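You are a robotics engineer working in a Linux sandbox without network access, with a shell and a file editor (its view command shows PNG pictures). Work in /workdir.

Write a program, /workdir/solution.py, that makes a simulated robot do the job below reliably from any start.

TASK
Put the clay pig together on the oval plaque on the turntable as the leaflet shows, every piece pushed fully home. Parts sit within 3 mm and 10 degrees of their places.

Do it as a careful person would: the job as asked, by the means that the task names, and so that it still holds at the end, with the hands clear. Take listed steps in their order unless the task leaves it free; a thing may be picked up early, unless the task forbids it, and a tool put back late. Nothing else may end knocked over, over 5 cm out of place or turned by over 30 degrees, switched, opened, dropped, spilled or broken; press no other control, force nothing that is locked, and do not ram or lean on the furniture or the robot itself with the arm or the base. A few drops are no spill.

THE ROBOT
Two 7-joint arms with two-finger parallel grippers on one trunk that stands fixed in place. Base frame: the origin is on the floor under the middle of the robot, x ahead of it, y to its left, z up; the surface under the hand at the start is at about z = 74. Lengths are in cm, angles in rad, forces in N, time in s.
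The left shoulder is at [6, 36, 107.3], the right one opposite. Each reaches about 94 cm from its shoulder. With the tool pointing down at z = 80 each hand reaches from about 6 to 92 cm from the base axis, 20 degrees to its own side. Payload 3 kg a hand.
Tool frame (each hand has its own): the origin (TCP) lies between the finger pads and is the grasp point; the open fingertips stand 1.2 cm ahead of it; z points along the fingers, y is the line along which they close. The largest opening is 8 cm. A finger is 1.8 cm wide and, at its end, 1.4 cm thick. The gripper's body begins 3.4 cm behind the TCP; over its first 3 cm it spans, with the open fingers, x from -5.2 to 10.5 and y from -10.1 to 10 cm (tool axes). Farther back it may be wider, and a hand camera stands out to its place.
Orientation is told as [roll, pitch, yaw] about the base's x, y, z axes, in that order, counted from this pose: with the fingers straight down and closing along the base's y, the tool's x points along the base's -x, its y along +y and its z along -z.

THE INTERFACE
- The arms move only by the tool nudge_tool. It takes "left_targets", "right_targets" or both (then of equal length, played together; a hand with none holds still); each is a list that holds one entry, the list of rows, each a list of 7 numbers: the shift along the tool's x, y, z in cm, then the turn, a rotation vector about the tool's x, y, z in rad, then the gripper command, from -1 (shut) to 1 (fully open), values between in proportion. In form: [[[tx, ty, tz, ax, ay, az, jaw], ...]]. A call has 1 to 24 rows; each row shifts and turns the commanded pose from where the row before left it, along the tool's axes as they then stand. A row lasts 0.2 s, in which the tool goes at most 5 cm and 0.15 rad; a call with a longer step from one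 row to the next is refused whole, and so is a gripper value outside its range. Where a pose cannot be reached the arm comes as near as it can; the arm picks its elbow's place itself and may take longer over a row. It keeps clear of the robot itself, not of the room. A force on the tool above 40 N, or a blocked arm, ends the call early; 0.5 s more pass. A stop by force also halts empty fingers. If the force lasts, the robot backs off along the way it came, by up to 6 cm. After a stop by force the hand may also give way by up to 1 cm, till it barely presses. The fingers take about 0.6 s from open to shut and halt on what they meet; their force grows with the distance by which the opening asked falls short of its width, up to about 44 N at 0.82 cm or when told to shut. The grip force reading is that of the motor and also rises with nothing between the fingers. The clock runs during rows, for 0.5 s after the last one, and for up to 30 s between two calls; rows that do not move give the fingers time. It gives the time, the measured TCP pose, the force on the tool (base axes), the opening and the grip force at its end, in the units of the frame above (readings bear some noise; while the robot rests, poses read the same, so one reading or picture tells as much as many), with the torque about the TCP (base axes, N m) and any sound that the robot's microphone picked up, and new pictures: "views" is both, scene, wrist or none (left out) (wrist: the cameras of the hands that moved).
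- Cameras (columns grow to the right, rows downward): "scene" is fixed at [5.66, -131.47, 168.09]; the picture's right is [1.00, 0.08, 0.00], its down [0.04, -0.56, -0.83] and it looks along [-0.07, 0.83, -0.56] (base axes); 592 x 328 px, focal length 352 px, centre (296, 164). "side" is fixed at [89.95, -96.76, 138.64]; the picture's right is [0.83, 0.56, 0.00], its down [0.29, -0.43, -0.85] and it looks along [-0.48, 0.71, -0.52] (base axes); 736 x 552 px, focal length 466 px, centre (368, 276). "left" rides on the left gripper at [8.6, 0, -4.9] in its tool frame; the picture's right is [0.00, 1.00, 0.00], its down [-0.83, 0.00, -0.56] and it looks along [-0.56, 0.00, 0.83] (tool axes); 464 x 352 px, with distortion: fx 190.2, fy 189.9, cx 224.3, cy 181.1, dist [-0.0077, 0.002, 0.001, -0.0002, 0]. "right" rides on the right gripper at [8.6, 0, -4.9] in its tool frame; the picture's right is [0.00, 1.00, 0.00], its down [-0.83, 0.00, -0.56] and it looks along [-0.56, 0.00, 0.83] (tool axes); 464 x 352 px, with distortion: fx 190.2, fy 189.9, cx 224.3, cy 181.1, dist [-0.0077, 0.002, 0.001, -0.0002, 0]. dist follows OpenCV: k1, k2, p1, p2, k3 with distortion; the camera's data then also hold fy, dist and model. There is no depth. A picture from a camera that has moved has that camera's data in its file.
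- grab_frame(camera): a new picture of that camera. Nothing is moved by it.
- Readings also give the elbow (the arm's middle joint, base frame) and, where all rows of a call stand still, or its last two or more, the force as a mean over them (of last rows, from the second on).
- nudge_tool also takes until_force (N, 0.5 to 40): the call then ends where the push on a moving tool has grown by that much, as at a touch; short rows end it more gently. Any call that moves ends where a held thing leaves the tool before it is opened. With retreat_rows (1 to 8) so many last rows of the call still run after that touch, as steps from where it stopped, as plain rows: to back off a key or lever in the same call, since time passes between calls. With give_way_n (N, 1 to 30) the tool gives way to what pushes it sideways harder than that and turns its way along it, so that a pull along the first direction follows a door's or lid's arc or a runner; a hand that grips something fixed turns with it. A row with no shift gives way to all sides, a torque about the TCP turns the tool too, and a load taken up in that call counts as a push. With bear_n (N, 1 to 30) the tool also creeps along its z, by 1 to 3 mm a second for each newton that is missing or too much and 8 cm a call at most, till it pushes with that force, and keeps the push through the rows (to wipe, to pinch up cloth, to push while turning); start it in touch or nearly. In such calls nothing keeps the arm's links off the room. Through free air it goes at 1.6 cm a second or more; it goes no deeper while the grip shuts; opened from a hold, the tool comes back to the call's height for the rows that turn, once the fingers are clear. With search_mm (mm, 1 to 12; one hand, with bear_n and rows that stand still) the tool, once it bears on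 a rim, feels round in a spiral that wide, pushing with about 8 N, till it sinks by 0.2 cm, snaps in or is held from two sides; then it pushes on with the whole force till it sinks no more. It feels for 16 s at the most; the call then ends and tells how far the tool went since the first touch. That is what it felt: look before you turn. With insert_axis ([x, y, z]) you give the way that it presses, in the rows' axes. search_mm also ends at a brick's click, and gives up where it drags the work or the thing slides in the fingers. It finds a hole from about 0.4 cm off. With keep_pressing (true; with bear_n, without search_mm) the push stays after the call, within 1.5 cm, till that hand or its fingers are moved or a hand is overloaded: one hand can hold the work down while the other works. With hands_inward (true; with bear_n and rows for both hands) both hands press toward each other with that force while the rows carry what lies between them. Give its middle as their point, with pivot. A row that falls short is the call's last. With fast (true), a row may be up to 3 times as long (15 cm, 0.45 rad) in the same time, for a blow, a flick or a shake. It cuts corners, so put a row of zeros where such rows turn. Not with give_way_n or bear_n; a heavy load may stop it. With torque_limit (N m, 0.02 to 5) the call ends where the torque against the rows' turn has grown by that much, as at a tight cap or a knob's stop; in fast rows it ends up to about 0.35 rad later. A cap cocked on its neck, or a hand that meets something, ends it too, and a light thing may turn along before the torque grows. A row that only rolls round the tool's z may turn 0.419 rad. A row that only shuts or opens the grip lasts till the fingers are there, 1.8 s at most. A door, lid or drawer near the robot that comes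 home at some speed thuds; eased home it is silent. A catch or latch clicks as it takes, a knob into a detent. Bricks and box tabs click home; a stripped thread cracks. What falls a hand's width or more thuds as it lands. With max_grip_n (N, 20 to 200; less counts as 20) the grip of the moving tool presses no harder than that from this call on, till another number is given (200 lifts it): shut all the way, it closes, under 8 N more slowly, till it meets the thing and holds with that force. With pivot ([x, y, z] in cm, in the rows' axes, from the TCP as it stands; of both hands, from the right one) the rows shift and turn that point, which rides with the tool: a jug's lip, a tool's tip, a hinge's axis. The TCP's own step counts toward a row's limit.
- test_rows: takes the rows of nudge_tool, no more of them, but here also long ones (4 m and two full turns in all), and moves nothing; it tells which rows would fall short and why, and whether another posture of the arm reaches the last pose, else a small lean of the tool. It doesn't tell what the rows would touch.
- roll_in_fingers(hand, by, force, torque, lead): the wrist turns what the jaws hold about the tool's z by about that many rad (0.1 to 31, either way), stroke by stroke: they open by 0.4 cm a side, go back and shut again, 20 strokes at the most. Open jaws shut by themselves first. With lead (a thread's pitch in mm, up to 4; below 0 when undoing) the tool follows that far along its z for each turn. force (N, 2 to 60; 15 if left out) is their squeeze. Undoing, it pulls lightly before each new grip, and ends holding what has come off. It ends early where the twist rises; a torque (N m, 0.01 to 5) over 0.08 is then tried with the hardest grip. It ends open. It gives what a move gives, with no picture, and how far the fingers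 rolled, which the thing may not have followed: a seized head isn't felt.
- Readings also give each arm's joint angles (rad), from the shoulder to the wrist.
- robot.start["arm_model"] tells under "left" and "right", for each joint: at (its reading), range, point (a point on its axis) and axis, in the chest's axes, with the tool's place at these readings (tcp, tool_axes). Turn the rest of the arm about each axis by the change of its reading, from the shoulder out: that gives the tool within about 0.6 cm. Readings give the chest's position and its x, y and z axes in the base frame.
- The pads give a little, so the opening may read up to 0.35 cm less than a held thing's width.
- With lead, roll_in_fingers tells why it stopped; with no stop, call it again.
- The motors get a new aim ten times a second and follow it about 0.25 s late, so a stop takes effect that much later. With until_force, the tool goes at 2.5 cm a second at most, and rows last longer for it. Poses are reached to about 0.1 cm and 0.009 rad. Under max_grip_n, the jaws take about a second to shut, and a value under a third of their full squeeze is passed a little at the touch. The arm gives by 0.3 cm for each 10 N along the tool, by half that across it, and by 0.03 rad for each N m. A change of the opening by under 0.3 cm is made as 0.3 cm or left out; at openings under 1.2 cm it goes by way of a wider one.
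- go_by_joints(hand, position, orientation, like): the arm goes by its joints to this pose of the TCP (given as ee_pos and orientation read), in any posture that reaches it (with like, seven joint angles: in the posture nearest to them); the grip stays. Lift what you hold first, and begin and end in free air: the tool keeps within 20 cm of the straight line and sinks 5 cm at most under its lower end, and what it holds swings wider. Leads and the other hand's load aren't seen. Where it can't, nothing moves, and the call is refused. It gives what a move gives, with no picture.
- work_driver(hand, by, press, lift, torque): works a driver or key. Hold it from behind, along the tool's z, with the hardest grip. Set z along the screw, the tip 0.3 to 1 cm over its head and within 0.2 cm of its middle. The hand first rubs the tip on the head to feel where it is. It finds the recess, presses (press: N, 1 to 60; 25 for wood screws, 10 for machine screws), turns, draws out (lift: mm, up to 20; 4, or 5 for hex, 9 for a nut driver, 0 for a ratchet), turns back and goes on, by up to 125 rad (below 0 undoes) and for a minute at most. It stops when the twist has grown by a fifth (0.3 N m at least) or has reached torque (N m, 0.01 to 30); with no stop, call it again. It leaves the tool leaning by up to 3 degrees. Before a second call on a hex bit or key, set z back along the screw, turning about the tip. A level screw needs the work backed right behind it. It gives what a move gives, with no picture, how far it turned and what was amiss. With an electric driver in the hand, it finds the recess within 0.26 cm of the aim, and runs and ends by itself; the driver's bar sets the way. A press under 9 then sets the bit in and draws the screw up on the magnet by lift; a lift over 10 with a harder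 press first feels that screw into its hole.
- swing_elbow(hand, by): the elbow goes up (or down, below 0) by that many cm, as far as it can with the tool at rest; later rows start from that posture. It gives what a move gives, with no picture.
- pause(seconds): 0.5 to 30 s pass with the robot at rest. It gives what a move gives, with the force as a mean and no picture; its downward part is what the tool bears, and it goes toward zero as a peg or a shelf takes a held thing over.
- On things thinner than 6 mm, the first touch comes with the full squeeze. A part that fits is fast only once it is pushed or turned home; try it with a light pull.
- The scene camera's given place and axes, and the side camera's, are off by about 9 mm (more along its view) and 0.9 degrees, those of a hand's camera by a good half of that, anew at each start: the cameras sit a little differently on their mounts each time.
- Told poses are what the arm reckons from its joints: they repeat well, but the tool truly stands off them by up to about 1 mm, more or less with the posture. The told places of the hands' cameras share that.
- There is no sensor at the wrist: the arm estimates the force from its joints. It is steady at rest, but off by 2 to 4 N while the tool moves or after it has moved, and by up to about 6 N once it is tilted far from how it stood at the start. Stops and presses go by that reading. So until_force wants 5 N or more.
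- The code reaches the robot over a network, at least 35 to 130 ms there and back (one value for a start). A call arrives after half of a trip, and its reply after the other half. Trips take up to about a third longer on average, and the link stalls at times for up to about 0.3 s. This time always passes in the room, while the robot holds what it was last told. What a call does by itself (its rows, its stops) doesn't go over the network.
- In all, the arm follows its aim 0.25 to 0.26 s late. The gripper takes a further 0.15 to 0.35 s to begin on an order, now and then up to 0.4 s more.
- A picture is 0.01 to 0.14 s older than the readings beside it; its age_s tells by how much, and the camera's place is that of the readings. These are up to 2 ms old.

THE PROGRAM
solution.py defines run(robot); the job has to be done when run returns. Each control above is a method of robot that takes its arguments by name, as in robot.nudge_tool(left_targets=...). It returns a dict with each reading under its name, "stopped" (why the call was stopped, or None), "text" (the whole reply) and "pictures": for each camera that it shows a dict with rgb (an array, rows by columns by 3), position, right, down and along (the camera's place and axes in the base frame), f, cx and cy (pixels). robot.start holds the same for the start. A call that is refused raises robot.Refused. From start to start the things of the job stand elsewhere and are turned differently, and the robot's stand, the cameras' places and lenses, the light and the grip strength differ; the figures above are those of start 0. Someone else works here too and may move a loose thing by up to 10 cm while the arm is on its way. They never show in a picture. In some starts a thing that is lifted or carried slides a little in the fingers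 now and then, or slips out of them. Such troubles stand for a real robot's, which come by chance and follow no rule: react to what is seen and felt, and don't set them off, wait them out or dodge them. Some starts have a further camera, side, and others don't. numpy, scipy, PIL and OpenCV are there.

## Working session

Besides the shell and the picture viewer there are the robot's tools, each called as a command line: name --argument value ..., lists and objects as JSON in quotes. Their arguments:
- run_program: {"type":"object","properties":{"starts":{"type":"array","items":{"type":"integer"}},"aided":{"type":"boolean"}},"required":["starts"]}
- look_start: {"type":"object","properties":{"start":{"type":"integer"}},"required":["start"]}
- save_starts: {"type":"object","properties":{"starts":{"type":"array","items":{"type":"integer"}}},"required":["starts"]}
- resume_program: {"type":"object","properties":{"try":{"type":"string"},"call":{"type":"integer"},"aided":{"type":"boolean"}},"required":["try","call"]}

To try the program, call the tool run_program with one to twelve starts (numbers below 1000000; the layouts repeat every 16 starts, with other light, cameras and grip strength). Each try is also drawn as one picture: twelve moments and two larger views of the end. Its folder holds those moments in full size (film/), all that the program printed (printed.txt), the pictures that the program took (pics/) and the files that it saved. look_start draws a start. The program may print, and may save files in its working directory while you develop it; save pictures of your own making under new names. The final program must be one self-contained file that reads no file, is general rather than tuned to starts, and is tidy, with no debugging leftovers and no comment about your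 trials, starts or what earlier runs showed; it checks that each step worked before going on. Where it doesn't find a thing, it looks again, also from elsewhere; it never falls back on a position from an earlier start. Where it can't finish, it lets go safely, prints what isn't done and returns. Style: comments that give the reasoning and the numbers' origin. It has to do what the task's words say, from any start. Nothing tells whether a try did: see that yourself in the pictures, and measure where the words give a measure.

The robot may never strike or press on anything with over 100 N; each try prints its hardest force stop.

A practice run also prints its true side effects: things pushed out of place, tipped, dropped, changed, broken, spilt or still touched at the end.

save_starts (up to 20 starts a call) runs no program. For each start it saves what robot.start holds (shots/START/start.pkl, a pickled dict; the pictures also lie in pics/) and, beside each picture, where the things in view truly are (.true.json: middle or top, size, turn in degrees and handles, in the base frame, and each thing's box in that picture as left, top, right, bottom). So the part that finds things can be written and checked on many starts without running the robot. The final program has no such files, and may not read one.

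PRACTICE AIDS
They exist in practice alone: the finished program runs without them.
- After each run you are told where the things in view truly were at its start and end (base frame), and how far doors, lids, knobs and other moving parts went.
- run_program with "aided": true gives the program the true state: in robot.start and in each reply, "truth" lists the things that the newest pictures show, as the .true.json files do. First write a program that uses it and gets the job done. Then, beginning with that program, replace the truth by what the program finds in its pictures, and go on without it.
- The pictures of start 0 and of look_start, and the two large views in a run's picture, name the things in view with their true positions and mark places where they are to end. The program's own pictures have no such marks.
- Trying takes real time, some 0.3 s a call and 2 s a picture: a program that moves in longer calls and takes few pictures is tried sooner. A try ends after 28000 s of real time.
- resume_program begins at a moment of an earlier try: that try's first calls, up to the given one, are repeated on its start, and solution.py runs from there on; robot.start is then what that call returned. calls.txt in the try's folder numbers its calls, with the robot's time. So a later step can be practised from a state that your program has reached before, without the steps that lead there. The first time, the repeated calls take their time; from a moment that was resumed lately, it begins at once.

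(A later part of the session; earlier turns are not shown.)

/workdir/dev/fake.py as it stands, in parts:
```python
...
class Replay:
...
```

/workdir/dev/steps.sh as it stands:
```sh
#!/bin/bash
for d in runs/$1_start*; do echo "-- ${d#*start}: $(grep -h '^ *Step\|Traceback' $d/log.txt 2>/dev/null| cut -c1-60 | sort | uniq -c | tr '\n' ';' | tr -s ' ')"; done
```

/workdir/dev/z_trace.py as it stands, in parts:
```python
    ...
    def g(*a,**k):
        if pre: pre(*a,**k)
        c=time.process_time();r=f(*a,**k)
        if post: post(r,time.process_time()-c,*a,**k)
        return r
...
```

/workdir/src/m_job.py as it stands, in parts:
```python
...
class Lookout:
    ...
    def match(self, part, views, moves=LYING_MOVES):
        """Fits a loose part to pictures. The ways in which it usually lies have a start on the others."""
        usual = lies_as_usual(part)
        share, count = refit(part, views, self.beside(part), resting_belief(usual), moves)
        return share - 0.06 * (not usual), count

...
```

run_program --starts '[2000,2001,2002,2004,2007,2008,2010,2011,2012,2014,2015,2027]' --aided true

```text
start 2000: the program ran to its end; ended at 1396 s after 806 calls; force stops 0; side effects: none; picture: runs/035_start2000/film.png
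truly, at the start (base frame, cm): clay arm middle [47.9, -26.5, 76.0], turned -102.0 degrees; clay arm middle [75.4, -32.4, 75.7], turned 146.0 degrees; curly clay tail middle [80.6, -3.2, 75.6], turned -108.0 degrees; clay pig body middle [72.1, 23.0, 77.6], turned -90.0 degrees; clay collar middle [73.7, 15.0, 75.4], turned 116.0 degrees; clay snout middle [51.3, -22.8, 76.2], turned 179.0 degrees; pointed clay hat middle [52.6, -29.5, 76.9], turned -30.0 degrees; clay ear middle [76.0, -39.6, 75.5], turned 125.0 degrees; clay ear middle [75.7, -36.0, 75.5], turned 17.0 degrees; clay pig head middle [72.1, 34.0, 77.2], turned -90.0 degrees; clay trotter middle [56.5, 40.8, 75.9], turned 61.0 degrees; clay trotter middle [79.7, 8.4, 75.9], turned -107.0 degrees; clay apple middle [79.7, 37.9, 76.1], turned 115.0 degrees; oval clay plaque middle [65.1, 0.0, 85.9], turned -90.0 degrees; figure turntable plate middle [65.1, 0.0, 80.3], turned to 0.0 degrees (shut 0.0, open 360.0); figure turntable middle [65.1, 0.0, 77.1], turned -90.0 degrees
truly, at the end (base frame, cm): clay arm middle [64.1, -2.3, 86.1], turned 127.0 degrees; clay arm middle [64.3, 2.5, 86.1], turned -142.0 degrees; curly clay tail middle [69.4, -0.1, 84.4], turned 95.0 degrees; clay pig body middle [66.4, 0.0, 85.0], turned -93.0 degrees; clay collar middle [66.3, 0.0, 88.3], turned 109.0 degrees; clay snout middle [63.8, 0.2, 91.0], turned 86.0 degrees; pointed clay hat middle [66.4, 0.0, 94.4], turned -93.0 degrees; clay ear middle [66.6, 2.6, 93.0], turned 87.0 degrees; clay ear middle [66.2, -2.7, 93.0], turned 85.0 degrees; clay pig head middle [66.5, 0.0, 91.2], turned -94.0 degrees; clay trotter middle [61.5, -2.3, 83.3], turned -94.0 degrees; clay trotter middle [61.8, 2.9, 83.3], turned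 -94.0 degrees; clay apple middle [64.9, -5.6, 83.5], turned -4.0 degrees; dowel block middle [64.1, -28.0, 75.8], turned -90.0 degrees
truly, parts that move: figure turntable plate turns from 0 (shut) to 360 (open) degrees: 0 at the start, -5.8 to 0.9 on the way, -5.8 at the end

start 2001: the program ran to its end; ended at 1038 s after 684 calls; force stops 0; side effects: none; picture: runs/035_start2001/film.png
truly, at the start (base frame, cm): clay arm middle [38.2, -18.0, 76.0], turned 19.0 degrees; clay arm middle [37.9, -29.8, 76.0], turned -118.0 degrees; curly clay tail middle [66.0, -35.6, 75.6], turned 40.0 degrees; clay pig body middle [62.1, 13.0, 77.6], turned -90.0 degrees; clay collar middle [41.4, 19.0, 75.4], turned 174.0 degrees; clay snout middle [43.8, -26.4, 76.2], turned 65.0 degrees; pointed clay hat middle [66.3, -27.9, 76.9], turned 149.0 degrees; clay ear middle [55.5, -51.2, 75.5], turned 56.0 degrees; clay ear middle [67.2, -32.0, 75.5], turned -85.0 degrees; clay pig head middle [62.1, 24.0, 77.2], turned -90.0 degrees; clay trotter middle [50.6, 18.6, 75.9], turned -37.0 degrees; clay trotter middle [36.0, 9.2, 75.1], turned -150.0 degrees; clay apple middle [56.1, 28.5, 76.1], turned 143.0 degrees; oval clay plaque middle [55.1, -10.0, 85.9], turned -90.0 degrees; figure turntable plate middle [55.1, -10.0, 80.3], turned to 0.0 degrees (shut 0.0, open 360.0); figure turntable middle [55.1, -10.0, 77.1], turned -90.0 degrees
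truly, at the end (base frame, cm): clay arm middle [54.1, -7.8, 86.1], turned -59.0 degrees; clay arm middle [54.5, -12.5, 86.2], turned -167.0 degrees; curly clay tail middle [59.5, -9.6, 84.4], turned 95.0 degrees; clay pig body middle [56.4, -9.9, 85.0], turned -85.0 degrees; clay collar middle [56.5, -9.9, 88.3], turned 175.0 degrees; clay snout middle [53.9, -10.1, 91.0], turned 93.0 degrees; pointed clay hat middle [56.5, -9.9, 94.4], turned 115.0 degrees; clay ear middle [56.7, -12.6, 93.0], turned 94.0 degrees; clay ear middle [56.4, -7.2, 93.0], turned 94.0 degrees; clay pig head middle [56.6, -9.9, 91.2], turned -86.0 degrees; clay trotter middle [51.9, -12.9, 83.3], turned -87.0 degrees; clay trotter middle [51.5, -7.7, 83.3], turned -87.0 degrees; clay apple middle [55.8, -15.7, 83.5], turned 74.0 degrees; dowel block middle [54.1, -38.0, 75.8], turned -90.0 degrees; oval clay plaque middle [55.3, -10.0, 85.9], turned -85.0 degrees; figure turntable plate middle [55.1, -10.0, 80.3], turned to 4.8 degrees (shut 0.0, open 360.0)
truly, parts that move: figure turntable plate turns from 0 (shut) to 360 (open) degrees: 0 at the start, -2.3 to 7.6 on the way, 4.8 at the end

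start 2002: the program ran to its end; ended at 1029 s after 703 calls; force stops 0; side effects: none; picture: runs/035_start2002/film.png
truly, at the start (base frame, cm): clay arm middle [72.7, -40.6, 75.7], turned -25.0 degrees; clay arm middle [48.0, -47.8, 75.7], turned -158.0 degrees; curly clay tail middle [44.8, -44.5, 75.6], turned -175.0 degrees; clay pig body middle [67.1, 13.0, 77.6], turned -90.0 degrees; clay collar middle [56.3, 27.9, 75.4], turned -29.0 degrees; clay snout middle [52.9, -53.3, 76.2], turned -117.0 degrees; pointed clay hat middle [70.2, -44.8, 76.9], turned 39.0 degrees; clay ear middle [49.1, -33.6, 75.5], turned 16.0 degrees; clay ear middle [47.7, -43.5, 75.5], turned -86.0 degrees; clay pig head middle [67.1, 24.0, 77.2], turned -90.0 degrees; clay trotter middle [80.4, 16.7, 75.0], turned -1.0 degrees; clay trotter middle [74.5, 6.1, 75.9], turned -65.0 degrees; clay apple middle [51.2, 7.3, 76.1], turned 84.0 degrees; oval clay plaque middle [60.1, -10.0, 85.9], turned -90.0 degrees; figure turntable plate middle [60.1, -10.0, 80.3], turned to 0.0 degrees (shut 0.0, open 360.0); dowel block middle [59.1, -38.0, 75.8], turned -90.0 degrees
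truly, at the end (base frame, cm): clay arm middle [59.1, -12.3, 86.1], turned -43.0 degrees; clay arm middle [59.4, -7.5, 86.1], turned -143.0 degrees; curly clay tail middle [64.5, -10.2, 84.4], turned 91.0 degrees; clay pig body middle [61.4, -10.0, 85.0], turned -94.0 degrees; clay collar middle [61.5, -10.1, 88.3], turned -38.0 degrees; clay snout middle [58.9, -9.9, 91.0], turned -93.0 degrees; pointed clay hat middle [61.5, -10.1, 94.4], turned 87.0 degrees; clay ear middle [61.7, -7.4, 93.0], turned 87.0 degrees; clay ear middle [61.4, -12.8, 93.0], turned 87.0 degrees; clay pig head middle [61.6, -10.1, 91.2], turned -93.0 degrees; clay trotter middle [56.9, -7.1, 83.3], turned -94.0 degrees; clay trotter middle [56.5, -12.3, 83.3], turned -95.0 degrees; clay apple middle [59.9, -15.7, 83.5], turned -81.0 degrees; dowel block middle [59.1, -38.0, 75.8], turned -90.0 degrees; oval clay plaque middle [60.3, -10.0, 85.9], turned -94.0 degrees; figure turntable plate middle [60.1, -10.0, 80.3], turned to -3.9 degrees (shut 0.0, open 360.0)
truly, parts that move: figure turntable plate turns from 0 (shut) to 360 (open) degrees: 0 at the start, -3.9 to 1.7 on the way, -3.9 at the end

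start 2004: the program ran to its end; ended at 1280 s after 749 calls; force stops 0; side effects: none; picture: runs/035_start2004/film.png
truly, at the start (base frame, cm): clay arm middle [58.3, -26.4, 75.7], turned 98.0 degrees; clay arm middle [85.0, -22.2, 75.7], turned 12.0 degrees; curly clay tail middle [83.0, -26.7, 75.6], turned -38.0 degrees; clay pig body middle [77.1, 28.0, 77.6], turned -90.0 degrees; clay collar middle [85.0, 16.1, 75.4], turned -140.0 degrees; clay snout middle [87.0, 1.1, 75.3], turned -32.0 degrees; pointed clay hat middle [79.7, -17.5, 76.9], turned -99.0 degrees; clay ear middle [87.1, -15.3, 75.9], turned 33.0 degrees; clay ear middle [69.3, -36.5, 75.5], turned -31.0 degrees; clay pig head middle [77.1, 39.0, 77.2], turned -90.0 degrees; clay trotter middle [62.7, 37.2, 75.9], turned -116.0 degrees; clay trotter middle [65.0, 32.4, 75.9], turned -169.0 degrees; clay apple middle [55.5, 18.5, 76.1], turned 72.0 degrees; dowel block middle [69.1, -23.0, 75.8], turned -90.0 degrees; oval clay plaque middle [70.1, 5.0, 85.9], turned -90.0 degrees; figure turntable plate middle [70.1, 5.0, 80.3], turned to 0.0 degrees (shut 0.0, open 360.0)
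truly, at the end (base frame, cm): clay arm middle [69.3, 3.5, 86.1], turned -40.0 degrees; clay arm middle [69.3, 8.3, 86.1], turned -139.0 degrees; curly clay tail middle [74.5, 5.9, 84.4], turned 79.0 degrees; clay pig body middle [71.4, 5.9, 85.0], turned -90.0 degrees; clay collar middle [71.4, 5.9, 88.3], turned -151.0 degrees; clay snout middle [68.9, 5.8, 91.0], turned 91.0 degrees; pointed clay hat middle [71.5, 5.9, 94.4], turned -146.0 degrees; clay ear middle [71.5, 3.2, 93.0], turned -89.0 degrees; clay ear middle [71.4, 8.6, 93.0], turned 91.0 degrees; clay pig head middle [71.5, 5.9, 91.2], turned -89.0 degrees; clay trotter middle [66.7, 8.4, 83.3], turned -88.0 degrees; clay trotter middle [66.8, 3.2, 83.3], turned -86.0 degrees; clay apple middle [70.5, 0.2, 83.5], turned 143.0 degrees
truly, parts that move: figure turntable plate turns from 0 (shut) to 360 (open) degrees: 0 at the start, 0 to 8.3 on the way, 3.9 at the end

start 2007: the program ran to its end; ended at 1482 s after 895 calls; force stops 0; side effects: none; picture: runs/035_start2007/film.png
truly, at the start (base frame, cm): clay arm middle [49.3, -15.7, 75.7], turned 2.0 degrees; clay arm middle [49.5, -34.8, 75.7], turned -104.0 degrees; curly clay tail middle [49.2, -24.1, 75.6], turned -34.0 degrees; clay pig body middle [67.1, 28.0, 77.6], turned -90.0 degrees; clay collar middle [75.0, 27.1, 75.4], turned -24.0 degrees; clay snout middle [63.9, -10.0, 76.2], turned 56.0 degrees; pointed clay hat middle [58.8, -13.4, 76.9], turned 176.0 degrees; clay ear middle [70.7, -20.1, 75.5], turned -45.0 degrees; clay ear middle [69.0, -16.1, 75.5], turned -179.0 degrees; clay pig head middle [67.1, 39.0, 77.2], turned -90.0 degrees; clay trotter middle [45.9, 19.4, 75.9], turned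 84.0 degrees; clay trotter middle [54.4, 45.4, 75.9], turned -126.0 degrees; clay apple middle [73.4, 16.4, 76.1], turned 9.0 degrees; oval clay plaque middle [60.1, 5.0, 85.9], turned -90.0 degrees; figure turntable plate middle [60.1, 5.0, 80.3], turned to -0.0 degrees (shut 0.0, open 360.0); figure turntable middle [60.1, 5.0, 77.1], turned -90.0 degrees
truly, at the end (base frame, cm): clay arm middle [59.1, 7.7, 86.1], turned -137.0 degrees; clay arm middle [59.3, 3.0, 86.1], turned -39.0 degrees; curly clay tail middle [64.4, 5.6, 84.4], turned 103.0 degrees; clay pig body middle [61.3, 5.5, 85.0], turned -88.0 degrees; clay collar middle [61.3, 5.5, 88.3], turned -44.0 degrees; clay snout middle [58.8, 5.7, 91.0], turned 84.0 degrees; pointed clay hat middle [61.4, 5.5, 94.4], turned 171.0 degrees; clay ear middle [61.1, 2.8, 93.0], turned 83.0 degrees; clay ear middle [61.7, 8.1, 93.0], turned 85.0 degrees; clay pig head middle [61.4, 5.4, 91.2], turned -96.0 degrees; clay trotter middle [56.6, 8.0, 83.3], turned -90.0 degrees; clay trotter middle [56.6, 2.9, 83.3], turned -91.0 degrees; clay apple middle [60.1, -0.2, 83.5], turned -102.0 degrees; dowel block middle [59.1, -23.0, 75.8], turned -90.0 degrees; oval clay plaque middle [60.2, 5.4, 85.9], turned -90.0 degrees; figure turntable plate middle [60.2, 5.6, 80.3], turned to 1.3 degrees (shut 0.0, open 360.0)
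truly, parts that move: figure turntable plate turns from 0 (shut) to 360 (open) degrees: -0 at the start, -0.8 to 19.8 on the way, 1.3 at the end

start 2008: the program ran to its end; ended at 961 s after 654 calls; force stops 0; side effects: none; picture: runs/035_start2008/film.png
truly, at the start (base frame, cm): clay arm middle [74.5, -40.8, 75.7], turned 177.0 degrees; clay arm middle [68.7, -35.9, 75.7], turned 159.0 degrees; curly clay tail middle [45.4, -30.4, 75.6], turned -40.0 degrees; clay pig body middle [67.1, 13.0, 77.6], turned -90.0 degrees; clay collar middle [66.8, 33.5, 75.4], turned -36.0 degrees; clay snout middle [59.5, -26.8, 76.2], turned -173.0 degrees; pointed clay hat middle [70.3, -27.3, 76.9], turned -138.0 degrees; clay ear middle [52.5, -49.3, 75.5], turned -78.0 degrees; clay ear middle [57.1, -50.5, 75.5], turned 107.0 degrees; clay pig head middle [67.1, 24.0, 77.2], turned -90.0 degrees; clay trotter middle [49.3, 29.5, 75.9], turned 108.0 degrees; clay trotter middle [45.5, 0.1, 75.9], turned 37.0 degrees; clay apple middle [47.7, 10.2, 76.1], turned -70.0 degrees; oval clay plaque middle [60.1, -10.0, 85.9], turned -90.0 degrees; dowel block middle [59.1, -38.0, 75.8], turned -90.0 degrees; figure turntable plate middle [60.1, -10.0, 80.3], turned to -0.0 degrees (shut 0.0, open 360.0)
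truly, at the end (base frame, cm): clay arm middle [58.8, -12.3, 86.1], turned -50.0 degrees; clay arm middle [59.5, -7.6, 86.1], turned -126.0 degrees; curly clay tail middle [64.4, -10.8, 84.4], turned 84.0 degrees; clay pig body middle [61.3, -10.3, 85.0], turned -99.0 degrees; clay collar middle [61.3, -10.3, 88.3], turned -50.0 degrees; clay snout middle [58.7, -9.9, 91.0], turned -99.0 degrees; pointed clay hat middle [61.3, -10.3, 94.4], turned -135.0 degrees; clay ear middle [61.7, -7.7, 93.0], turned 81.0 degrees; clay ear middle [60.9, -13.0, 93.0], turned 81.0 degrees; clay pig head middle [61.3, -10.3, 91.2], turned -99.0 degrees; clay trotter middle [56.2, -12.1, 83.3], turned -100.0 degrees; clay trotter middle [57.1, -7.0, 83.3], turned -101.0 degrees; clay apple middle [59.2, -15.7, 83.5], turned -115.0 degrees; dowel block middle [59.1, -38.0, 75.8], turned -90.0 degrees; oval clay plaque middle [60.2, -10.1, 85.9], turned -100.0 degrees; figure turntable plate middle [60.1, -10.0, 80.3], turned to -9.4 degrees (shut 0.0, open 360.0)
truly, parts that move: figure turntable plate turns from 0 (shut) to 360 (open) degrees: -0 at the start, -9.4 to 1.7 on the way, -9.4 at the end

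start 2010: the program ran to its end; ended at 1026 s after 671 calls; force stops 0; side effects: none; picture: runs/035_start2010/film.png
truly, at the start (base frame, cm): clay arm middle [59.0, -47.6, 75.7], turned -9.0 degrees; clay arm middle [74.1, -37.5, 75.7], turned -179.0 degrees; curly clay tail middle [73.9, -40.7, 75.6], turned -142.0 degrees; clay pig body middle [67.1, 18.0, 77.6], turned -90.0 degrees; clay collar middle [54.6, 38.1, 75.4], turned 13.0 degrees; clay snout middle [65.1, -46.8, 76.2], turned -18.0 degrees; pointed clay hat middle [76.1, -21.5, 76.9], turned 75.0 degrees; clay ear middle [68.8, -24.9, 75.5], turned 38.0 degrees; clay ear middle [75.9, -28.7, 75.5], turned -33.0 degrees; clay pig head middle [67.1, 29.0, 77.2], turned -90.0 degrees; clay trotter middle [47.1, 14.8, 75.9], turned -161.0 degrees; clay trotter middle [66.9, 11.1, 75.9], turned -127.0 degrees; clay apple middle [53.2, 10.9, 76.1], turned -69.0 degrees; dowel block middle [59.1, -33.0, 75.8], turned -90.0 degrees; oval clay plaque middle [60.1, -5.0, 85.9], turned -90.0 degrees; figure turntable plate middle [60.1, -5.0, 80.3], turned to 0.0 degrees (shut 0.0, open 360.0)
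truly, at the end (base frame, cm): clay arm middle [59.2, -2.4, 86.1], turned -135.0 degrees; clay arm middle [59.5, -7.1, 86.1], turned -37.0 degrees; curly clay tail middle [64.6, -4.4, 84.4], turned 105.0 degrees; clay pig body middle [61.5, -4.6, 85.0], turned -86.0 degrees; clay collar middle [61.5, -4.6, 88.3], turned 14.0 degrees; clay snout middle [58.9, -4.7, 91.0], turned -87.0 degrees; pointed clay hat middle [61.6, -4.6, 94.4], turned 27.0 degrees; clay ear middle [61.5, -1.9, 93.0], turned 93.0 degrees; clay ear middle [61.7, -7.2, 93.0], turned 93.0 degrees; clay pig head middle [61.6, -4.6, 91.2], turned -87.0 degrees; clay trotter middle [56.9, -7.5, 83.3], turned -85.0 degrees; clay trotter middle [56.6, -2.3, 83.3], turned -86.0 degrees; clay apple middle [60.7, -10.3, 83.5], turned 105.0 degrees; dowel block middle [59.1, -33.0, 75.8], turned -90.0 degrees; oval clay plaque middle [60.4, -4.6, 85.9], turned -86.0 degrees
truly, parts that move: figure turntable plate turns from 0 (shut) to 360 (open) degrees: 0 at the start, -1.7 to 4.3 on the way, 4.3 at the end

start 2011: the program ran to its end; ended at 1065 s after 700 calls; force stops 0; side effects: none; picture: runs/035_start2011/film.png
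truly, at the start (base frame, cm): clay arm middle [44.5, -37.7, 75.7], turned -79.0 degrees; clay arm middle [59.0, -42.6, 75.7], turned 124.0 degrees; curly clay tail middle [63.5, -22.7, 75.6], turned 3.0 degrees; clay pig body middle [62.1, 23.0, 77.6], turned -90.0 degrees; clay collar middle [70.3, 27.7, 75.4], turned -63.0 degrees; clay snout middle [68.1, -13.2, 76.2], turned -16.0 degrees; pointed clay hat middle [42.0, -16.9, 76.9], turned -157.0 degrees; clay ear middle [71.2, -8.0, 75.5], turned -77.0 degrees; clay ear middle [64.0, -17.3, 75.5], turned 152.0 degrees; clay pig head middle [62.1, 34.0, 77.2], turned -90.0 degrees; clay trotter middle [48.5, 17.8, 75.9], turned 94.0 degrees; clay trotter middle [68.3, 40.3, 75.9], turned 147.0 degrees; clay apple middle [41.8, 18.8, 76.1], turned -101.0 degrees; oval clay plaque middle [55.1, 0.0, 85.9], turned -90.0 degrees; figure turntable plate middle [55.1, 0.0, 80.3], turned to 0.0 degrees (shut 0.0, open 360.0); dowel block middle [54.1, -28.0, 75.8], turned -90.0 degrees
truly, at the end (base frame, cm): clay arm middle [53.8, 2.5, 86.1], turned -112.0 degrees; clay arm middle [53.9, -2.2, 86.1], turned -39.0 degrees; curly clay tail middle [59.1, 0.3, 84.4], turned 92.0 degrees; clay pig body middle [56.0, 0.2, 85.0], turned -88.0 degrees; clay collar middle [56.1, 0.2, 88.3], turned -63.0 degrees; clay snout middle [53.5, 0.1, 91.0], turned 93.0 degrees; pointed clay hat middle [56.2, 0.2, 94.4], turned -161.0 degrees; clay ear middle [56.0, 2.9, 93.0], turned 92.0 degrees; clay ear middle [56.2, -2.5, 93.0], turned 92.0 degrees; clay pig head middle [56.2, 0.2, 91.2], turned -88.0 degrees; clay trotter middle [51.3, 2.6, 83.3], turned -89.0 degrees; clay trotter middle [51.4, -2.6, 83.3], turned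 -88.0 degrees; clay apple middle [55.1, -5.5, 83.5], turned -177.0 degrees; dowel block middle [54.1, -28.0, 75.8], turned -90.0 degrees
truly, parts that move: figure turntable plate turns from 0 (shut) to 360 (open) degrees: 0 at the start, -1.9 to 2.4 on the way, 2.4 at the end

start 2012: the program ran to its end; ended at 939 s after 640 calls; force stops 0; side effects: none; picture: runs/035_start2012/film.png
truly, at the start (base frame, cm): clay arm middle [75.6, -41.9, 75.7], turned 86.0 degrees; clay arm middle [65.0, -47.8, 75.7], turned 6.0 degrees; curly clay tail middle [51.7, -23.9, 75.6], turned 87.0 degrees; clay pig body middle [72.1, 18.0, 77.6], turned -90.0 degrees; clay collar middle [51.6, 31.9, 75.4], turned -149.0 degrees; clay snout middle [82.1, -27.0, 75.3], turned -49.0 degrees; pointed clay hat middle [50.7, -36.8, 76.9], turned 168.0 degrees; clay ear middle [48.1, -30.9, 75.9], turned 66.0 degrees; clay ear middle [52.8, -42.7, 75.5], turned 37.0 degrees; clay pig head middle [72.1, 29.0, 77.2], turned -90.0 degrees; clay trotter middle [50.6, 19.7, 75.9], turned -7.0 degrees; clay trotter middle [79.3, 19.2, 75.9], turned 150.0 degrees; clay apple middle [80.3, 13.7, 76.1], turned 166.0 degrees; oval clay plaque middle [65.1, -5.0, 85.9], turned -90.0 degrees; dowel block middle [64.1, -33.0, 75.8], turned -90.0 degrees; figure turntable plate middle [65.1, -5.0, 80.3], turned to -0.0 degrees (shut 0.0, open 360.0)
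truly, at the end (base frame, cm): clay arm middle [64.2, -2.5, 86.1], turned -141.0 degrees; clay arm middle [64.0, -7.2, 86.1], turned -43.0 degrees; curly clay tail middle [69.3, -5.0, 84.4], turned 93.0 degrees; clay pig body middle [66.3, -4.9, 85.0], turned -92.0 degrees; clay collar middle [66.3, -5.0, 88.3], turned -145.0 degrees; clay snout middle [63.7, -4.8, 91.0], turned 89.0 degrees; pointed clay hat middle [66.4, -4.9, 94.4], turned 124.0 degrees; clay ear middle [66.3, -7.6, 93.0], turned 88.0 degrees; clay ear middle [66.4, -2.2, 93.0], turned 88.0 degrees; clay pig head middle [66.4, -4.9, 91.2], turned -92.0 degrees; clay trotter middle [61.4, -7.4, 83.3], turned -92.0 degrees; clay trotter middle [61.5, -2.2, 83.3], turned -91.0 degrees; clay apple middle [65.0, -10.6, 83.5], turned 165.0 degrees; dowel block middle [64.1, -33.0, 75.8], turned -90.0 degrees
truly, parts that move: figure turntable plate turns from 0 (shut) to 360 (open) degrees: -0 at the start, -2.4 to 2.4 on the way, -1.6 at the end

start 2014: the program ran to its end; ended at 1132 s after 736 calls; force stops 0; side effects: none; picture: runs/035_start2014/film.png
truly, at the start (base frame, cm): clay arm middle [52.1, -28.1, 75.7], turned -114.0 degrees; clay arm middle [74.4, -29.4, 75.7], turned 154.0 degrees; curly clay tail middle [79.6, -32.9, 75.6], turned -29.0 degrees; clay pig body middle [72.1, 23.0, 77.6], turned -90.0 degrees; clay collar middle [49.8, 22.3, 75.4], turned -115.0 degrees; clay snout middle [50.1, -35.0, 76.2], turned -1.0 degrees; pointed clay hat middle [52.2, -19.0, 75.8], turned -103.0 degrees; clay ear middle [80.7, -6.2, 75.5], turned -79.0 degrees; clay ear middle [52.9, -23.8, 75.5], turned 71.0 degrees; clay pig head middle [72.1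, 34.0, 77.2], turned -90.0 degrees; clay trotter middle [64.6, 27.7, 75.9], turned 49.0 degrees; clay trotter middle [58.9, 24.5, 75.9], turned 144.0 degrees; clay apple middle [62.8, 37.2, 76.1], turned 14.0 degrees; dowel block middle [64.1, -28.0, 75.8], turned -90.0 degrees; oval clay plaque middle [65.1, 0.0, 85.9], turned -90.0 degrees; figure turntable plate middle [65.1, 0.0, 80.3], turned to 0.0 degrees (shut 0.0, open 360.0)
truly, at the end (base frame, cm): clay arm middle [63.8, -1.9, 86.1], turned -49.0 degrees; clay arm middle [64.4, 2.8, 86.1], turned -145.0 degrees; curly clay tail middle [69.3, -0.3, 84.4], turned 93.0 degrees; clay pig body middle [66.3, 0.2, 85.0], turned -98.0 degrees; clay collar middle [66.3, 0.1, 88.3], turned -149.0 degrees; clay snout middle [63.7, 0.4, 91.0], turned -95.0 degrees; pointed clay hat middle [66.3, 0.1, 94.4], turned 15.0 degrees; clay ear middle [66.6, 2.8, 93.0], turned 85.0 degrees; clay ear middle [66.1, -2.5, 93.0], turned 85.0 degrees; clay pig head middle [66.4, 0.2, 91.2], turned -95.0 degrees; clay trotter middle [61.9, 3.3, 83.3], turned -98.0 degrees; clay trotter middle [61.3, -1.8, 83.3], turned -98.0 degrees; clay apple middle [64.4, -5.3, 83.5], turned -133.0 degrees; dowel block middle [64.1, -28.0, 75.8], turned -90.0 degrees
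truly, parts that move: figure turntable plate turns from 0 (shut) to 360 (open) degrees: 0 at the start, -5.2 to 7.6 on the way, -4.7 at the end

start 2015: the program ran to its end; ended at 1028 s after 650 calls; force stops 0; side effects: none; picture: runs/035_start2015/film.png
truly, at the start (base frame, cm): clay arm middle [46.4, -29.5, 75.7], turned 75.0 degrees; clay arm middle [60.3, -33.7, 75.7], turned 41.0 degrees; curly clay tail middle [55.2, -34.7, 75.6], turned 23.0 degrees; clay pig body middle [67.1, 28.0, 77.6], turned -90.0 degrees; clay collar middle [42.9, 12.5, 75.2], turned 178.0 degrees; clay snout middle [47.1, -17.1, 76.2], turned 133.0 degrees; pointed clay hat middle [70.7, -20.8, 75.8], turned 11.0 degrees; clay ear middle [72.5, -17.1, 75.5], turned -5.0 degrees; clay ear middle [70.3, -36.6, 75.5], turned 45.0 degrees; clay pig head middle [67.1, 39.0, 77.2], turned -90.0 degrees; clay trotter middle [67.6, 20.4, 75.9], turned 100.0 degrees; clay trotter middle [49.1, 39.7, 75.9], turned -147.0 degrees; clay apple middle [51.0, 18.5, 76.1], turned -75.0 degrees; oval clay plaque middle [60.1, 5.0, 85.9], turned -90.0 degrees; figure turntable plate middle [60.1, 5.0, 80.3], turned to 0.0 degrees (shut 0.0, open 360.0); dowel block middle [59.1, -23.0, 75.8], turned -90.0 degrees
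truly, at the end (base frame, cm): clay arm middle [59.3, 2.7, 86.1], turned -44.0 degrees; clay arm middle [59.3, 7.4, 86.2], turned -137.0 degrees; curly clay tail middle [64.6, 5.0, 84.4], turned 100.0 degrees; clay pig body middle [61.5, 5.0, 85.0], turned -91.0 degrees; clay collar middle [61.4, 5.0, 88.3], turned 174.0 degrees; clay snout middle [58.9, 5.1, 91.0], turned 89.0 degrees; pointed clay hat middle [61.5, 5.0, 94.4], turned -49.0 degrees; clay ear middle [61.6, 7.7, 93.0], turned 90.0 degrees; clay ear middle [61.5, 2.3, 93.0], turned 90.0 degrees; clay pig head middle [61.6, 5.0, 91.2], turned -91.0 degrees; clay trotter middle [56.7, 7.6, 83.3], turned -89.0 degrees; clay trotter middle [56.7, 2.4, 83.3], turned -90.0 degrees; clay apple middle [60.3, -0.7, 83.5], turned 15.0 degrees; dowel block middle [59.1, -23.0, 75.8], turned -90.0 degrees; oval clay plaque middle [60.3, 5.0, 85.9], turned -90.0 degrees
truly, parts that move: figure turntable plate turns from 0 (shut) to 360 (open) degrees: 0 at the start, -0.2 to 1 on the way, 0.1 at the end

start 2027: the program ran to its end; ended at 1094 s after 701 calls; force stops 0; side effects: none; picture: runs/035_start2027/film.png
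truly, at the start (base frame, cm): clay arm middle [44.5, -37.7, 75.7], turned -79.0 degrees; clay arm middle [59.0, -42.6, 75.7], turned 124.0 degrees; curly clay tail middle [63.5, -22.7, 75.6], turned 3.0 degrees; clay pig body middle [62.1, 23.0, 77.6], turned -90.0 degrees; clay collar middle [70.3, 27.7, 75.4], turned -63.0 degrees; clay snout middle [68.1, -13.2, 76.2], turned -16.0 degrees; pointed clay hat middle [42.0, -16.9, 76.9], turned -157.0 degrees; clay ear middle [71.2, -8.0, 75.5], turned -77.0 degrees; clay ear middle [64.0, -17.3, 75.5], turned 152.0 degrees; clay pig head middle [62.1, 34.0, 77.2], turned -90.0 degrees; clay trotter middle [48.5, 17.8, 75.9], turned 94.0 degrees; clay trotter middle [68.3, 40.3, 75.9], turned 147.0 degrees; clay apple middle [41.8, 18.8, 76.1], turned -101.0 degrees; dowel block middle [54.1, -28.0, 75.8], turned -90.0 degrees; oval clay plaque middle [55.1, 0.0, 85.9], turned -90.0 degrees; figure turntable plate middle [55.1, 0.0, 80.3], turned to 0.0 degrees (shut 0.0, open 360.0)
truly, at the end (base frame, cm): clay arm middle [53.5, 2.1, 86.1], turned -105.0 degrees; clay arm middle [54.2, -2.6, 86.1], turned -32.0 degrees; curly clay tail middle [59.1, 0.6, 84.4], turned 99.0 degrees; clay pig body middle [56.0, 0.1, 85.0], turned -81.0 degrees; clay collar middle [56.0, 0.1, 88.3], turned -53.0 degrees; clay snout middle [53.5, -0.1, 91.0], turned -83.0 degrees; pointed clay hat middle [56.0, 0.2, 94.4], turned -153.0 degrees; clay ear middle [55.8, 2.8, 93.0], turned 96.0 degrees; clay ear middle [56.4, -2.5, 93.0], turned 94.0 degrees; clay pig head middle [56.1, 0.2, 91.2], turned -84.0 degrees; clay trotter middle [51.0, 2.0, 83.3], turned -81.0 degrees; clay trotter middle [51.8, -3.2, 83.3], turned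 -82.0 degrees; clay apple middle [55.8, -5.6, 83.5], turned 178.0 degrees; dowel block middle [54.1, -28.0, 75.8], turned -90.0 degrees
truly, parts that move: figure turntable plate turns from 0 (shut) to 360 (open) degrees: 0 at the start, -0.5 to 10.9 on the way, 9 at the end
```

```bash
cd /workdir; ./build_final; export OPENBLAS_NUM_THREADS=1; dev/steps.sh 035; python3 dev/judge.py '035*' '034*' '032*' '031*' > v/j.txt 2>&1; python3 - <<'E'
import re,collections
D=collections.defaultdict(list)
for l in open('/workdir/v/j.txt'):
    for p in l.split(' ',1)[1].split('|'):
        m=re.match(r'\s*(\w+) ([\d.]+)/(-?[\d.]+) t(-?\d+)(?: y(-?[\d.]+))?',p)
        if m: D[m[1]].append((float(m[2]),float(m[3]),int(m[4]),float(m[5] or 0),l.split()[0]))
for k,v in D.items():
    print(k,len(v),'max d',max(x[0] for x in v),'tilt',sorted(collections.Counter(x[2] for x in v).items()),'|yaw|',sorted(collections.Counter(abs(int(x[3])) for x in v).items()))
E
grep -n "== step 1[01] ear\|OFF\|Step\|SPIN\|CHECK" runs/035_start2007/log.txt | tail -42 | cut -c1-150
```

```text
-- 2000:  1 Step 10: the snout is not where it was seen.; 1 Step 5: the arm is not where it was seen.; 2 Step 5: what looked like the arm is the ear.; 1 Step 7: the collar is not where it was seen.;
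-- 2001:  2 Step 5: what looked like the arm is the ear.;
-- 2002: 
-- 2004: 
-- 2007:  1 Step 10: the snout is not where it was seen.; 2 Step 8: the pig is not where it was.;
-- 2008:  1 Step 3: the trotter is not where it was seen.;
-- 2010:  1 Step 10: the snout has shifted in the fingers.;
-- 2011: 
-- 2012: 
-- 2014:  1 Step 12: the ear is not where it was seen.;
-- 2015:  1 Step 8: what looked like the tail is the ear.;
-- 2027:  1 Step 9: the head is not where it was seen.;
body 48 max d 2.0 tilt [(0, 48)] |yaw| [(0, 26), (1, 19), (2, 3)]
appl 48 max d 1.9 tilt [(0, 48)] |yaw| [(0, 48)]
trot 96 max d 51.6 tilt [(0, 96)] |yaw| [(0, 34), (1, 43), (2, 17), (3, 2)]
arm 96 max d 370.0 tilt [(6, 36), (8, 58), (24, 2)] |yaw| [(0, 96)]
coll 48 max d 403.3 tilt [(0, 48)] |yaw| [(0, 48)]
tail 48 max d 407.3 tilt [(5, 10), (6, 37), (26, 1)] |yaw| [(0, 48)]
head 48 max d 371.8 tilt [(0, 48)] |yaw| [(0, 14), (1, 24), (2, 4), (3, 5), (6, 1)]
snou 48 max d 781.8 tilt [(-70, 1), (9, 43), (10, 4)] |yaw| [(0, 33), (1, 14), (27, 1)]
ear 96 max d 628.6 tilt [(7, 11), (8, 83), (41, 2)] |yaw| [(0, 66), (1, 16), (2, 6), (3, 2), (4, 2), (6, 1), (8, 1), (74, 2)]
hat 48 max d 689.6 tilt [(0, 48)] |yaw| [(0, 48)]
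717:   CHECK TRUE [-0.3  1.1  0.1] 6d
783:   OFF [-1.1  0.2 40.1] [-0. -0. -3.] 0.6s n2 x66 [err plaque [-0.2  1.4  0.3] 0d x1] TRUE [-1.6  0.1 40.1] 1d
787:   OFF [ 0.6 -0.7 24.1] [-0. -0.  0.] 0.4s n2 x62 [err plaque [-0.2  1.5  0.3] 0d x1] TRUE [-0.6  0.  24.1] 1d
791:   OFF [ 0.6 -0.6 23.6] [0. 0. 0.] 0.5s n2 x62 [err plaque [-0.3  1.4  0.3] 0d x1] TRUE [-0.6  0.  24.1] 1d
795:   OFF [ 0.5  0.5 13.5] [0. 0. 0.] 0.6s n2 x61 [err plaque [-0.6  1.5  0.3] 0d x1] TRUE [-0.6  0.  13.1] 0d
799:   OFF [0.5 0.5 0.2] [0. 1. 0.] 0.5s n2 x59 [err plaque [-0.9  1.3  0.3] 0d x1] TRUE [-0.6  0.   0.1] 0d
805:   CHECK TRUE [ 0.4 -0.   0.1] 0d
825:Step 10: the snout is not where it was seen.
967:   OFF [-0.7  0.4 34. ] [-1.  0. -1.] 0.7s n2 x54 [err head [0.1 0.9 0.2] 0d x1] TRUE [-1.  -0.8 33.7] -1d
974:   OFF [-0.1  0.  16.1] [ 0. -0. -0.] 1.0s n2 x56 [err head [-0.   0.7  0.2] 0d x1] TRUE [-0.4 -0.9 16.6] 0d
980:   OFF [ 1.2 -0.6  7.1] [ 0.  0. -0.] 0.6s n2 x58 [err head [-0.3  0.4  0.2] 0d x2] TRUE [ 2.  -0.7  7.1] 0d
986:   OFF [0.7 0.1 2.6] [ 0.  1. -0.] 0.6s n2 x58 [err head [-0.5  1.2  0.2] 0d x2] TRUE [ 0.  -0.2  3. ] 0d
992:   OFF [0.5 0.2 0.4] [ 0. -0. -0.] 0.6s n2 x59 [err head [-0.5  0.4  0.2] 0d x2] TRUE [ 0.5 -0.5  0.8] 0d
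999:   CHECK TRUE [-0.4 -1.8  1.4] 9d
1000:== step 10 ear call 678 t 1078
1008:== step 10 ear call 684 t 1087
1044:== step 10 ear call 706 t 1122
1064:== step 10 ear call 718 t 1140
1077:   OFF [-0.8 -1.  32.1] [ 0.  0. -1.] 1.0s n2 x110 [err head [-1.5 -0.   0.2] 0d x0] TRUE [ 0.7 -0.3 31.3] 0d
1082:   OFF [ 0.7 -0.  16.5] [ 0. -0.  0.] 1.1s n2 x118 [err head [-1.4 -0.2  0.2] 0d x0] TRUE [-0.4 -1.1 14.8] 0d
1087:   OFF [-0.7  1.8  7.5] [-2. -0. -2.] 1.1s n2 x121 [err head [-0.5 -0.3  0.2] 0d x3] TRUE [ 0.2 -0.6  6.3] 0d
1092:   OFF [-0.2  0.6  4.2] [ 0. -0.  0.] 1.2s n2 x121 [err head [-0.4  0.   0.2] 0d x1] TRUE [ 0.6 -0.3  2.2] 0d
1097:   OFF [-0.4  0.6  0.8] [-0. -0. -0.] 1.1s n2 x123 [err head [-0.5  0.2  0.2] 0d x1] TRUE [ 0.1 -0.1  0. ] 0d
1102:   OFF [-0.6  0.9  1. ] [-2. -0. -1.] 1.1s n2 x123 [err head [-0.6 -0.1  0.2] 0d x0] TRUE [ 0.  -1.4  0. ] 0d
1108:   CHECK TRUE [ 2.4 -0.5 -0.3] 7d
1109:== step 11 ear call 748 t 1174
1136:== step 11 ear call 761 t 1206
1160:== step 11 ear call 775 t 1255
1177:== step 11 ear call 788 t 1280
1198:== step 11 ear call 802 t 1327
1208:   OFF [-0.3  0.2 33.2] [-0. -0.  1.] 0.9s n2 x59 [err head [-0.9  0.4 -0.1] 0d x1] TRUE [-0.6 -0.6 32.7] 0d
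1213:   OFF [ 0.7  0.1 13.8] [ 1. -1.  0.] 1.3s n2 x62 [err head [-0.7  0.9 -0.1] 0d x1] TRUE [-1.1 -0.5 13.4] 0d
1218:   OFF [0.2 0.2 8.3] [-0. -1.  1.] 1.3s n2 x63 [err head [-0.6  0.6 -0.1] 0d x1] TRUE [-1.2  0.   7.5] 0d
1223:   OFF [-0.1 -0.2  3.6] [ 0. -1.  1.] 1.3s n2 x64 [err head [-1.1  0.7 -0.1] 0d x1] TRUE [-0.   0.2  3.1] 0d
1228:   OFF [0.4 0.  0.3] [-0. -1.  1.] 1.3s n2 x65 [err head [-1.   0.5 -0.1] 0d x2] TRUE [-1.  -0.6 -0.4] 0d
1234:   CHECK TRUE [-2.5 -1.4 -0.2] 8d
1264:   OFF [-0.8  0.5 32.3] [-0.  1.  0.] 1.1s n2 x104 [err head [-1.7  0.1 -0.1] 0d x0] TRUE [-0.3 -2.  31.7] 2d
1268:   OFF [-0.  -0.3 16. ] [ 0.  0. -0.] 1.2s n2 x109 [err head [-1.4  0.5 -0.1] 0d x0] TRUE [-0.2 -1.  15.7] 1d
1272:   OFF [ 0.1 -0.2  5.4] [ 0.  0. -0.] 1.1s n2 x113 [err head [-1.7  0.4 -0.1] 0d x0] TRUE [-0.2 -1.   4.7] 1d
1276:   OFF [ 0.2 -0.3  0.2] [ 0.  0. -0.] 1.1s n2 x114 [err head [-1.5  0.5 -0.1] 0d x0] TRUE [-0.2 -1.  -0.3] 1d
1282:   CHECK TRUE [ 0.  -0.  -0.3] 0d
1284:-- SPIN -16
```

```bash
cd /workdir; export OPENBLAS_NUM_THREADS=1; grep -E "ear [0-9.]+/-?[0-9.]+ t[0-9]+ y-?[4-9]\." v/j.txt | awk '{printf "%s ", $1; n=split($0,a,"|"); print a[9], a[10], a[11], a[12]}'; cat > dev/t_head.py <<'E'
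exec(open('/workdir/dev/env.py').read())
run=sys.argv[1];last=None
for n,(name,k,r) in enumerate(Replay(run).calls):
    tr=r.get('truth') or [];g=lambda s:[t['yaw'] for t in tr if s in t['name']]
    if g('head') and g('plaque') and [t for t in tr if 'head' in t['name']][0]['centre'][2]>91 and [t for t in tr if 'head' in t['name']][0]['centre'][2]<91.4:
        cur=(g('plaque')[0],g('head')[0]-g('plaque')[0])
        if cur!=last: print(n,cur,end='; ')
        last=cur
E
python3 dev/t_head.py 035_start2007; echo; sed -n 1283,1300p runs/035_start2007/log.txt | cut -c1-170; grep -n "the pig is not where" -B7 -A2 runs/035_start2007/log.txt | cut -c1-170 | head -24
```

```text
4_start1014  head 0.3/0.1 t0 y-3.0   snou 2.6/1.4 t9 y-1.0   ear 2.5/-0.6 t8 y0.0   ear 3.0/0.3 t7 y-8.0 
4_start1019  head 1.1/0.1 t0 y-1.0   snou 2.3/1.4 t9 y0.0   ear 2.8/0.1 t8 y0.0   ear 3.0/0.1 t7 y-4.0 
32_start133  head 1.1/0.1 t0 y-1.0   snou 1.6/0.4 t9 y0.0   ear 2.3/-0.7 t7 y-4.0   ear 2.8/0.1 t8 y0.0 
31_start118  head 0.6/0.1 t0 y0.0   snou 1.6/0.4 t9 y0.0   ear 2.2/-0.6 t7 y-6.0   ear 2.9/0.2 t8 y0.0 
572 (-88.0, 0.0); 604 (-89.0, 0.0); 631 (-88.0, 0.0); 663 (-88.0, -2.0); 669 (-87.0, -2.0); 672 (-83.0, -2.0); 731 (-78.0, -7.0); 734 (-77.0, -6.0); 740 (-75.0, -6.0); 741 (-74.0, -6.0); 743 (-72.0, -7.0); 744 (-72.0, -6.0); 755 (-73.0, -5.0); 781 (-72.0, -6.0); 813 (-73.0, -6.0); 821 (-74.0, -6.0); 868 (-75.0, -6.0); 869 (-91.0, -6.0); 870 (-90.0, -6.0); 
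== step None end call 863 t 1418
-- SPIN -16
#864 1418.9 l nudge 1r [0. 0. 0.] j1.5  -> [38.05, 32.99, 108.01] F[0.6, -0.06, -0.76] M[0.14, -0.07, -0.05] g1.48/0.1 
#865 1421.8 r go_by  -> [37.96, -33.01, 108.0] F[0.7, 1.9, 1.6] M[-0.42, -0.02, -0.17] g3.22/0.0 
#866 1424.5 l go_by  -> [60.27, 17.72, 86.47] F[0.2, -0.2, -0.7] M[-0.04, 0.04, 0.09] g1.48/0.0 
#867 1427.9 l nudge 14r [0. 0. 4.] j1.5 {'until_force': 8} -> [60.33, 17.75, 82.43] F[0.0, 0.6, -0.5] M[-0.02, 0.05, 0.19] g1.48/0.1 
#868 1429.0 l nudge 3r [0. 0. 0.] j1.5 {'bear_n': 8} -> [60.46, 17.74, 82.14] F[0.3, 2.2, 6.31] M[-0.01, 0.25, 0.06] g1.5/0.3 
#869 1430.8 l nudge 6r [-0.08  3.39  0.  ] j1.5 {'bear_n': 8} -> [63.74, 17.21, 82.13] F[1.7, 1.8, 6.0] M[-0.06, 0.29, -0.15] g1.5/0.3 
#870 1431.8 l nudge 2r [ 0.    0.02 -4.  ] j1.5  -> [63.68, 17.29, 85.64] F[1.7, 0.1, -1.2] M[-0.03, 0.01, 0.07] g1.48/0.0 
-- find_pig ['left']
#871 1434.7 l go_by  -> [63.63, 17.37, 97.58] F[1.3, -0.1, -2.0] M[0.04, 0.03, 0.01] g1.48/0.1 
#872 1436.5 l go_by  -> [49.65, 12.64, 99.77] F[0.3, -0.6, -1.0] M[0.11, -0.08, 0.11] g1.48/0.1 
#874 1439.7 l go_by  -> [56.81, -5.77, 101.25] F[0.3, 0.2, -0.3] M[0.01, 0.17, 0.0] g1.48/0.1 
#876 1441.8 l go_by  -> [67.78, 13.25, 101.27] F[1.8, -0.3, -0.8] M[-0.02, 0.13, 0.09] g1.48/0.0 
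   refit apple 0.62 1479 v3 1.3s
   refit apple 0.62 1478 v3 1.3s
   refit apple 0.59 1494 v3 1.3s
   refit apple 0.62 1478 v3 1.4s
617-#417  616.0 r nudge 1r [ 0.38 -0.    0.23] j0.0 {'until_force': 8} -> [65.11, 4.94, 85.94] F[0.8, 1.7, 1.9] M[-0.29, 0.04, -0.07] g1.29/31.0 
618-   refit tail 0.27 14 v2 0.0s
619-   refit tail 0.26 11 v2 0.2s
620-   load [ 0.81 -0.01  1.65] [-0.85  0.   -0.52] [err tail [0.4 0.3 0.4] 2d]
621-   OFF [-0.2  0.4  3.1] [ 0. -0.  0.] 0.7s n2 x89 [err body [ 0.4  0.8 -0.1] 0d x0] TRUE [0.2 0.1 2.7] 2d
622-#420  617.6 r nudge 1r [ 0.29 -0.    0.18] j0.0 {'until_force': 8} -> [64.84, 4.91, 85.79] F[1.4, 1.1, 3.2] M[-0.36, 0.07, -0.04] g1.29/31.2 
623-#423  619.5 r nudge 4r [-2.77  0.01 -1.68] j0.0  -> [67.72, 4.94, 87.15] F[-0.4, 0.9, 2.2] M[-0.3, -0.08, -0.04] g1.29/31.0 
624:Step 8: the pig is not where it was.
625-== step 7 tail call 423 t 620
626--- find_pig ['left']
--
654-#445  664.9 r nudge 2r [0.79 0.   0.48] j0.0 {'until_force': 8} -> [65.48, 5.14, 86.14] F[1.9, 0.4, 2.6] M[-0.29, 0.24, 0.0] g1.29/31.2 
655-   refit tail 0.37 16 v2 0.0s
656-   refit tail 0.42 17 v2 0.3s
657-   load [0.88 0.01 1.61] [-0.86 -0.01 -0.51] [err tail [-0.4  0.   0.6] 1d]
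658-   OFF [-0.4  0.4  7.6] [ 0. -1.  0.] 0.9s n2 x105 [err body [-0.4  0.3 -0. ] 0d x1] TRUE [-0.1  0.1  7.2] 1d
659-#448  666.6 r nudge 1r [ 0.39 -0.    0.23] j0.0 {'until_force': 8} -> [65.05, 5.13, 85.86] F[0.2, 0.1, 2.2] M[-0.06, -0.03, -0.09] g1.29/30.8 
660-#451  668.4 r nudge 3r [-2.58 -0.01 -1.54] j0.0  -> [67.76, 5.24, 87.2] F[-0.4, 2.0, 1.7] M[-0.36, 0.08, -0.11] g1.29/31.5 
661:Step 8: the pig is not where it was.
662-== step 7 tail call 451 t 668
663--- find_pig ['left']
```

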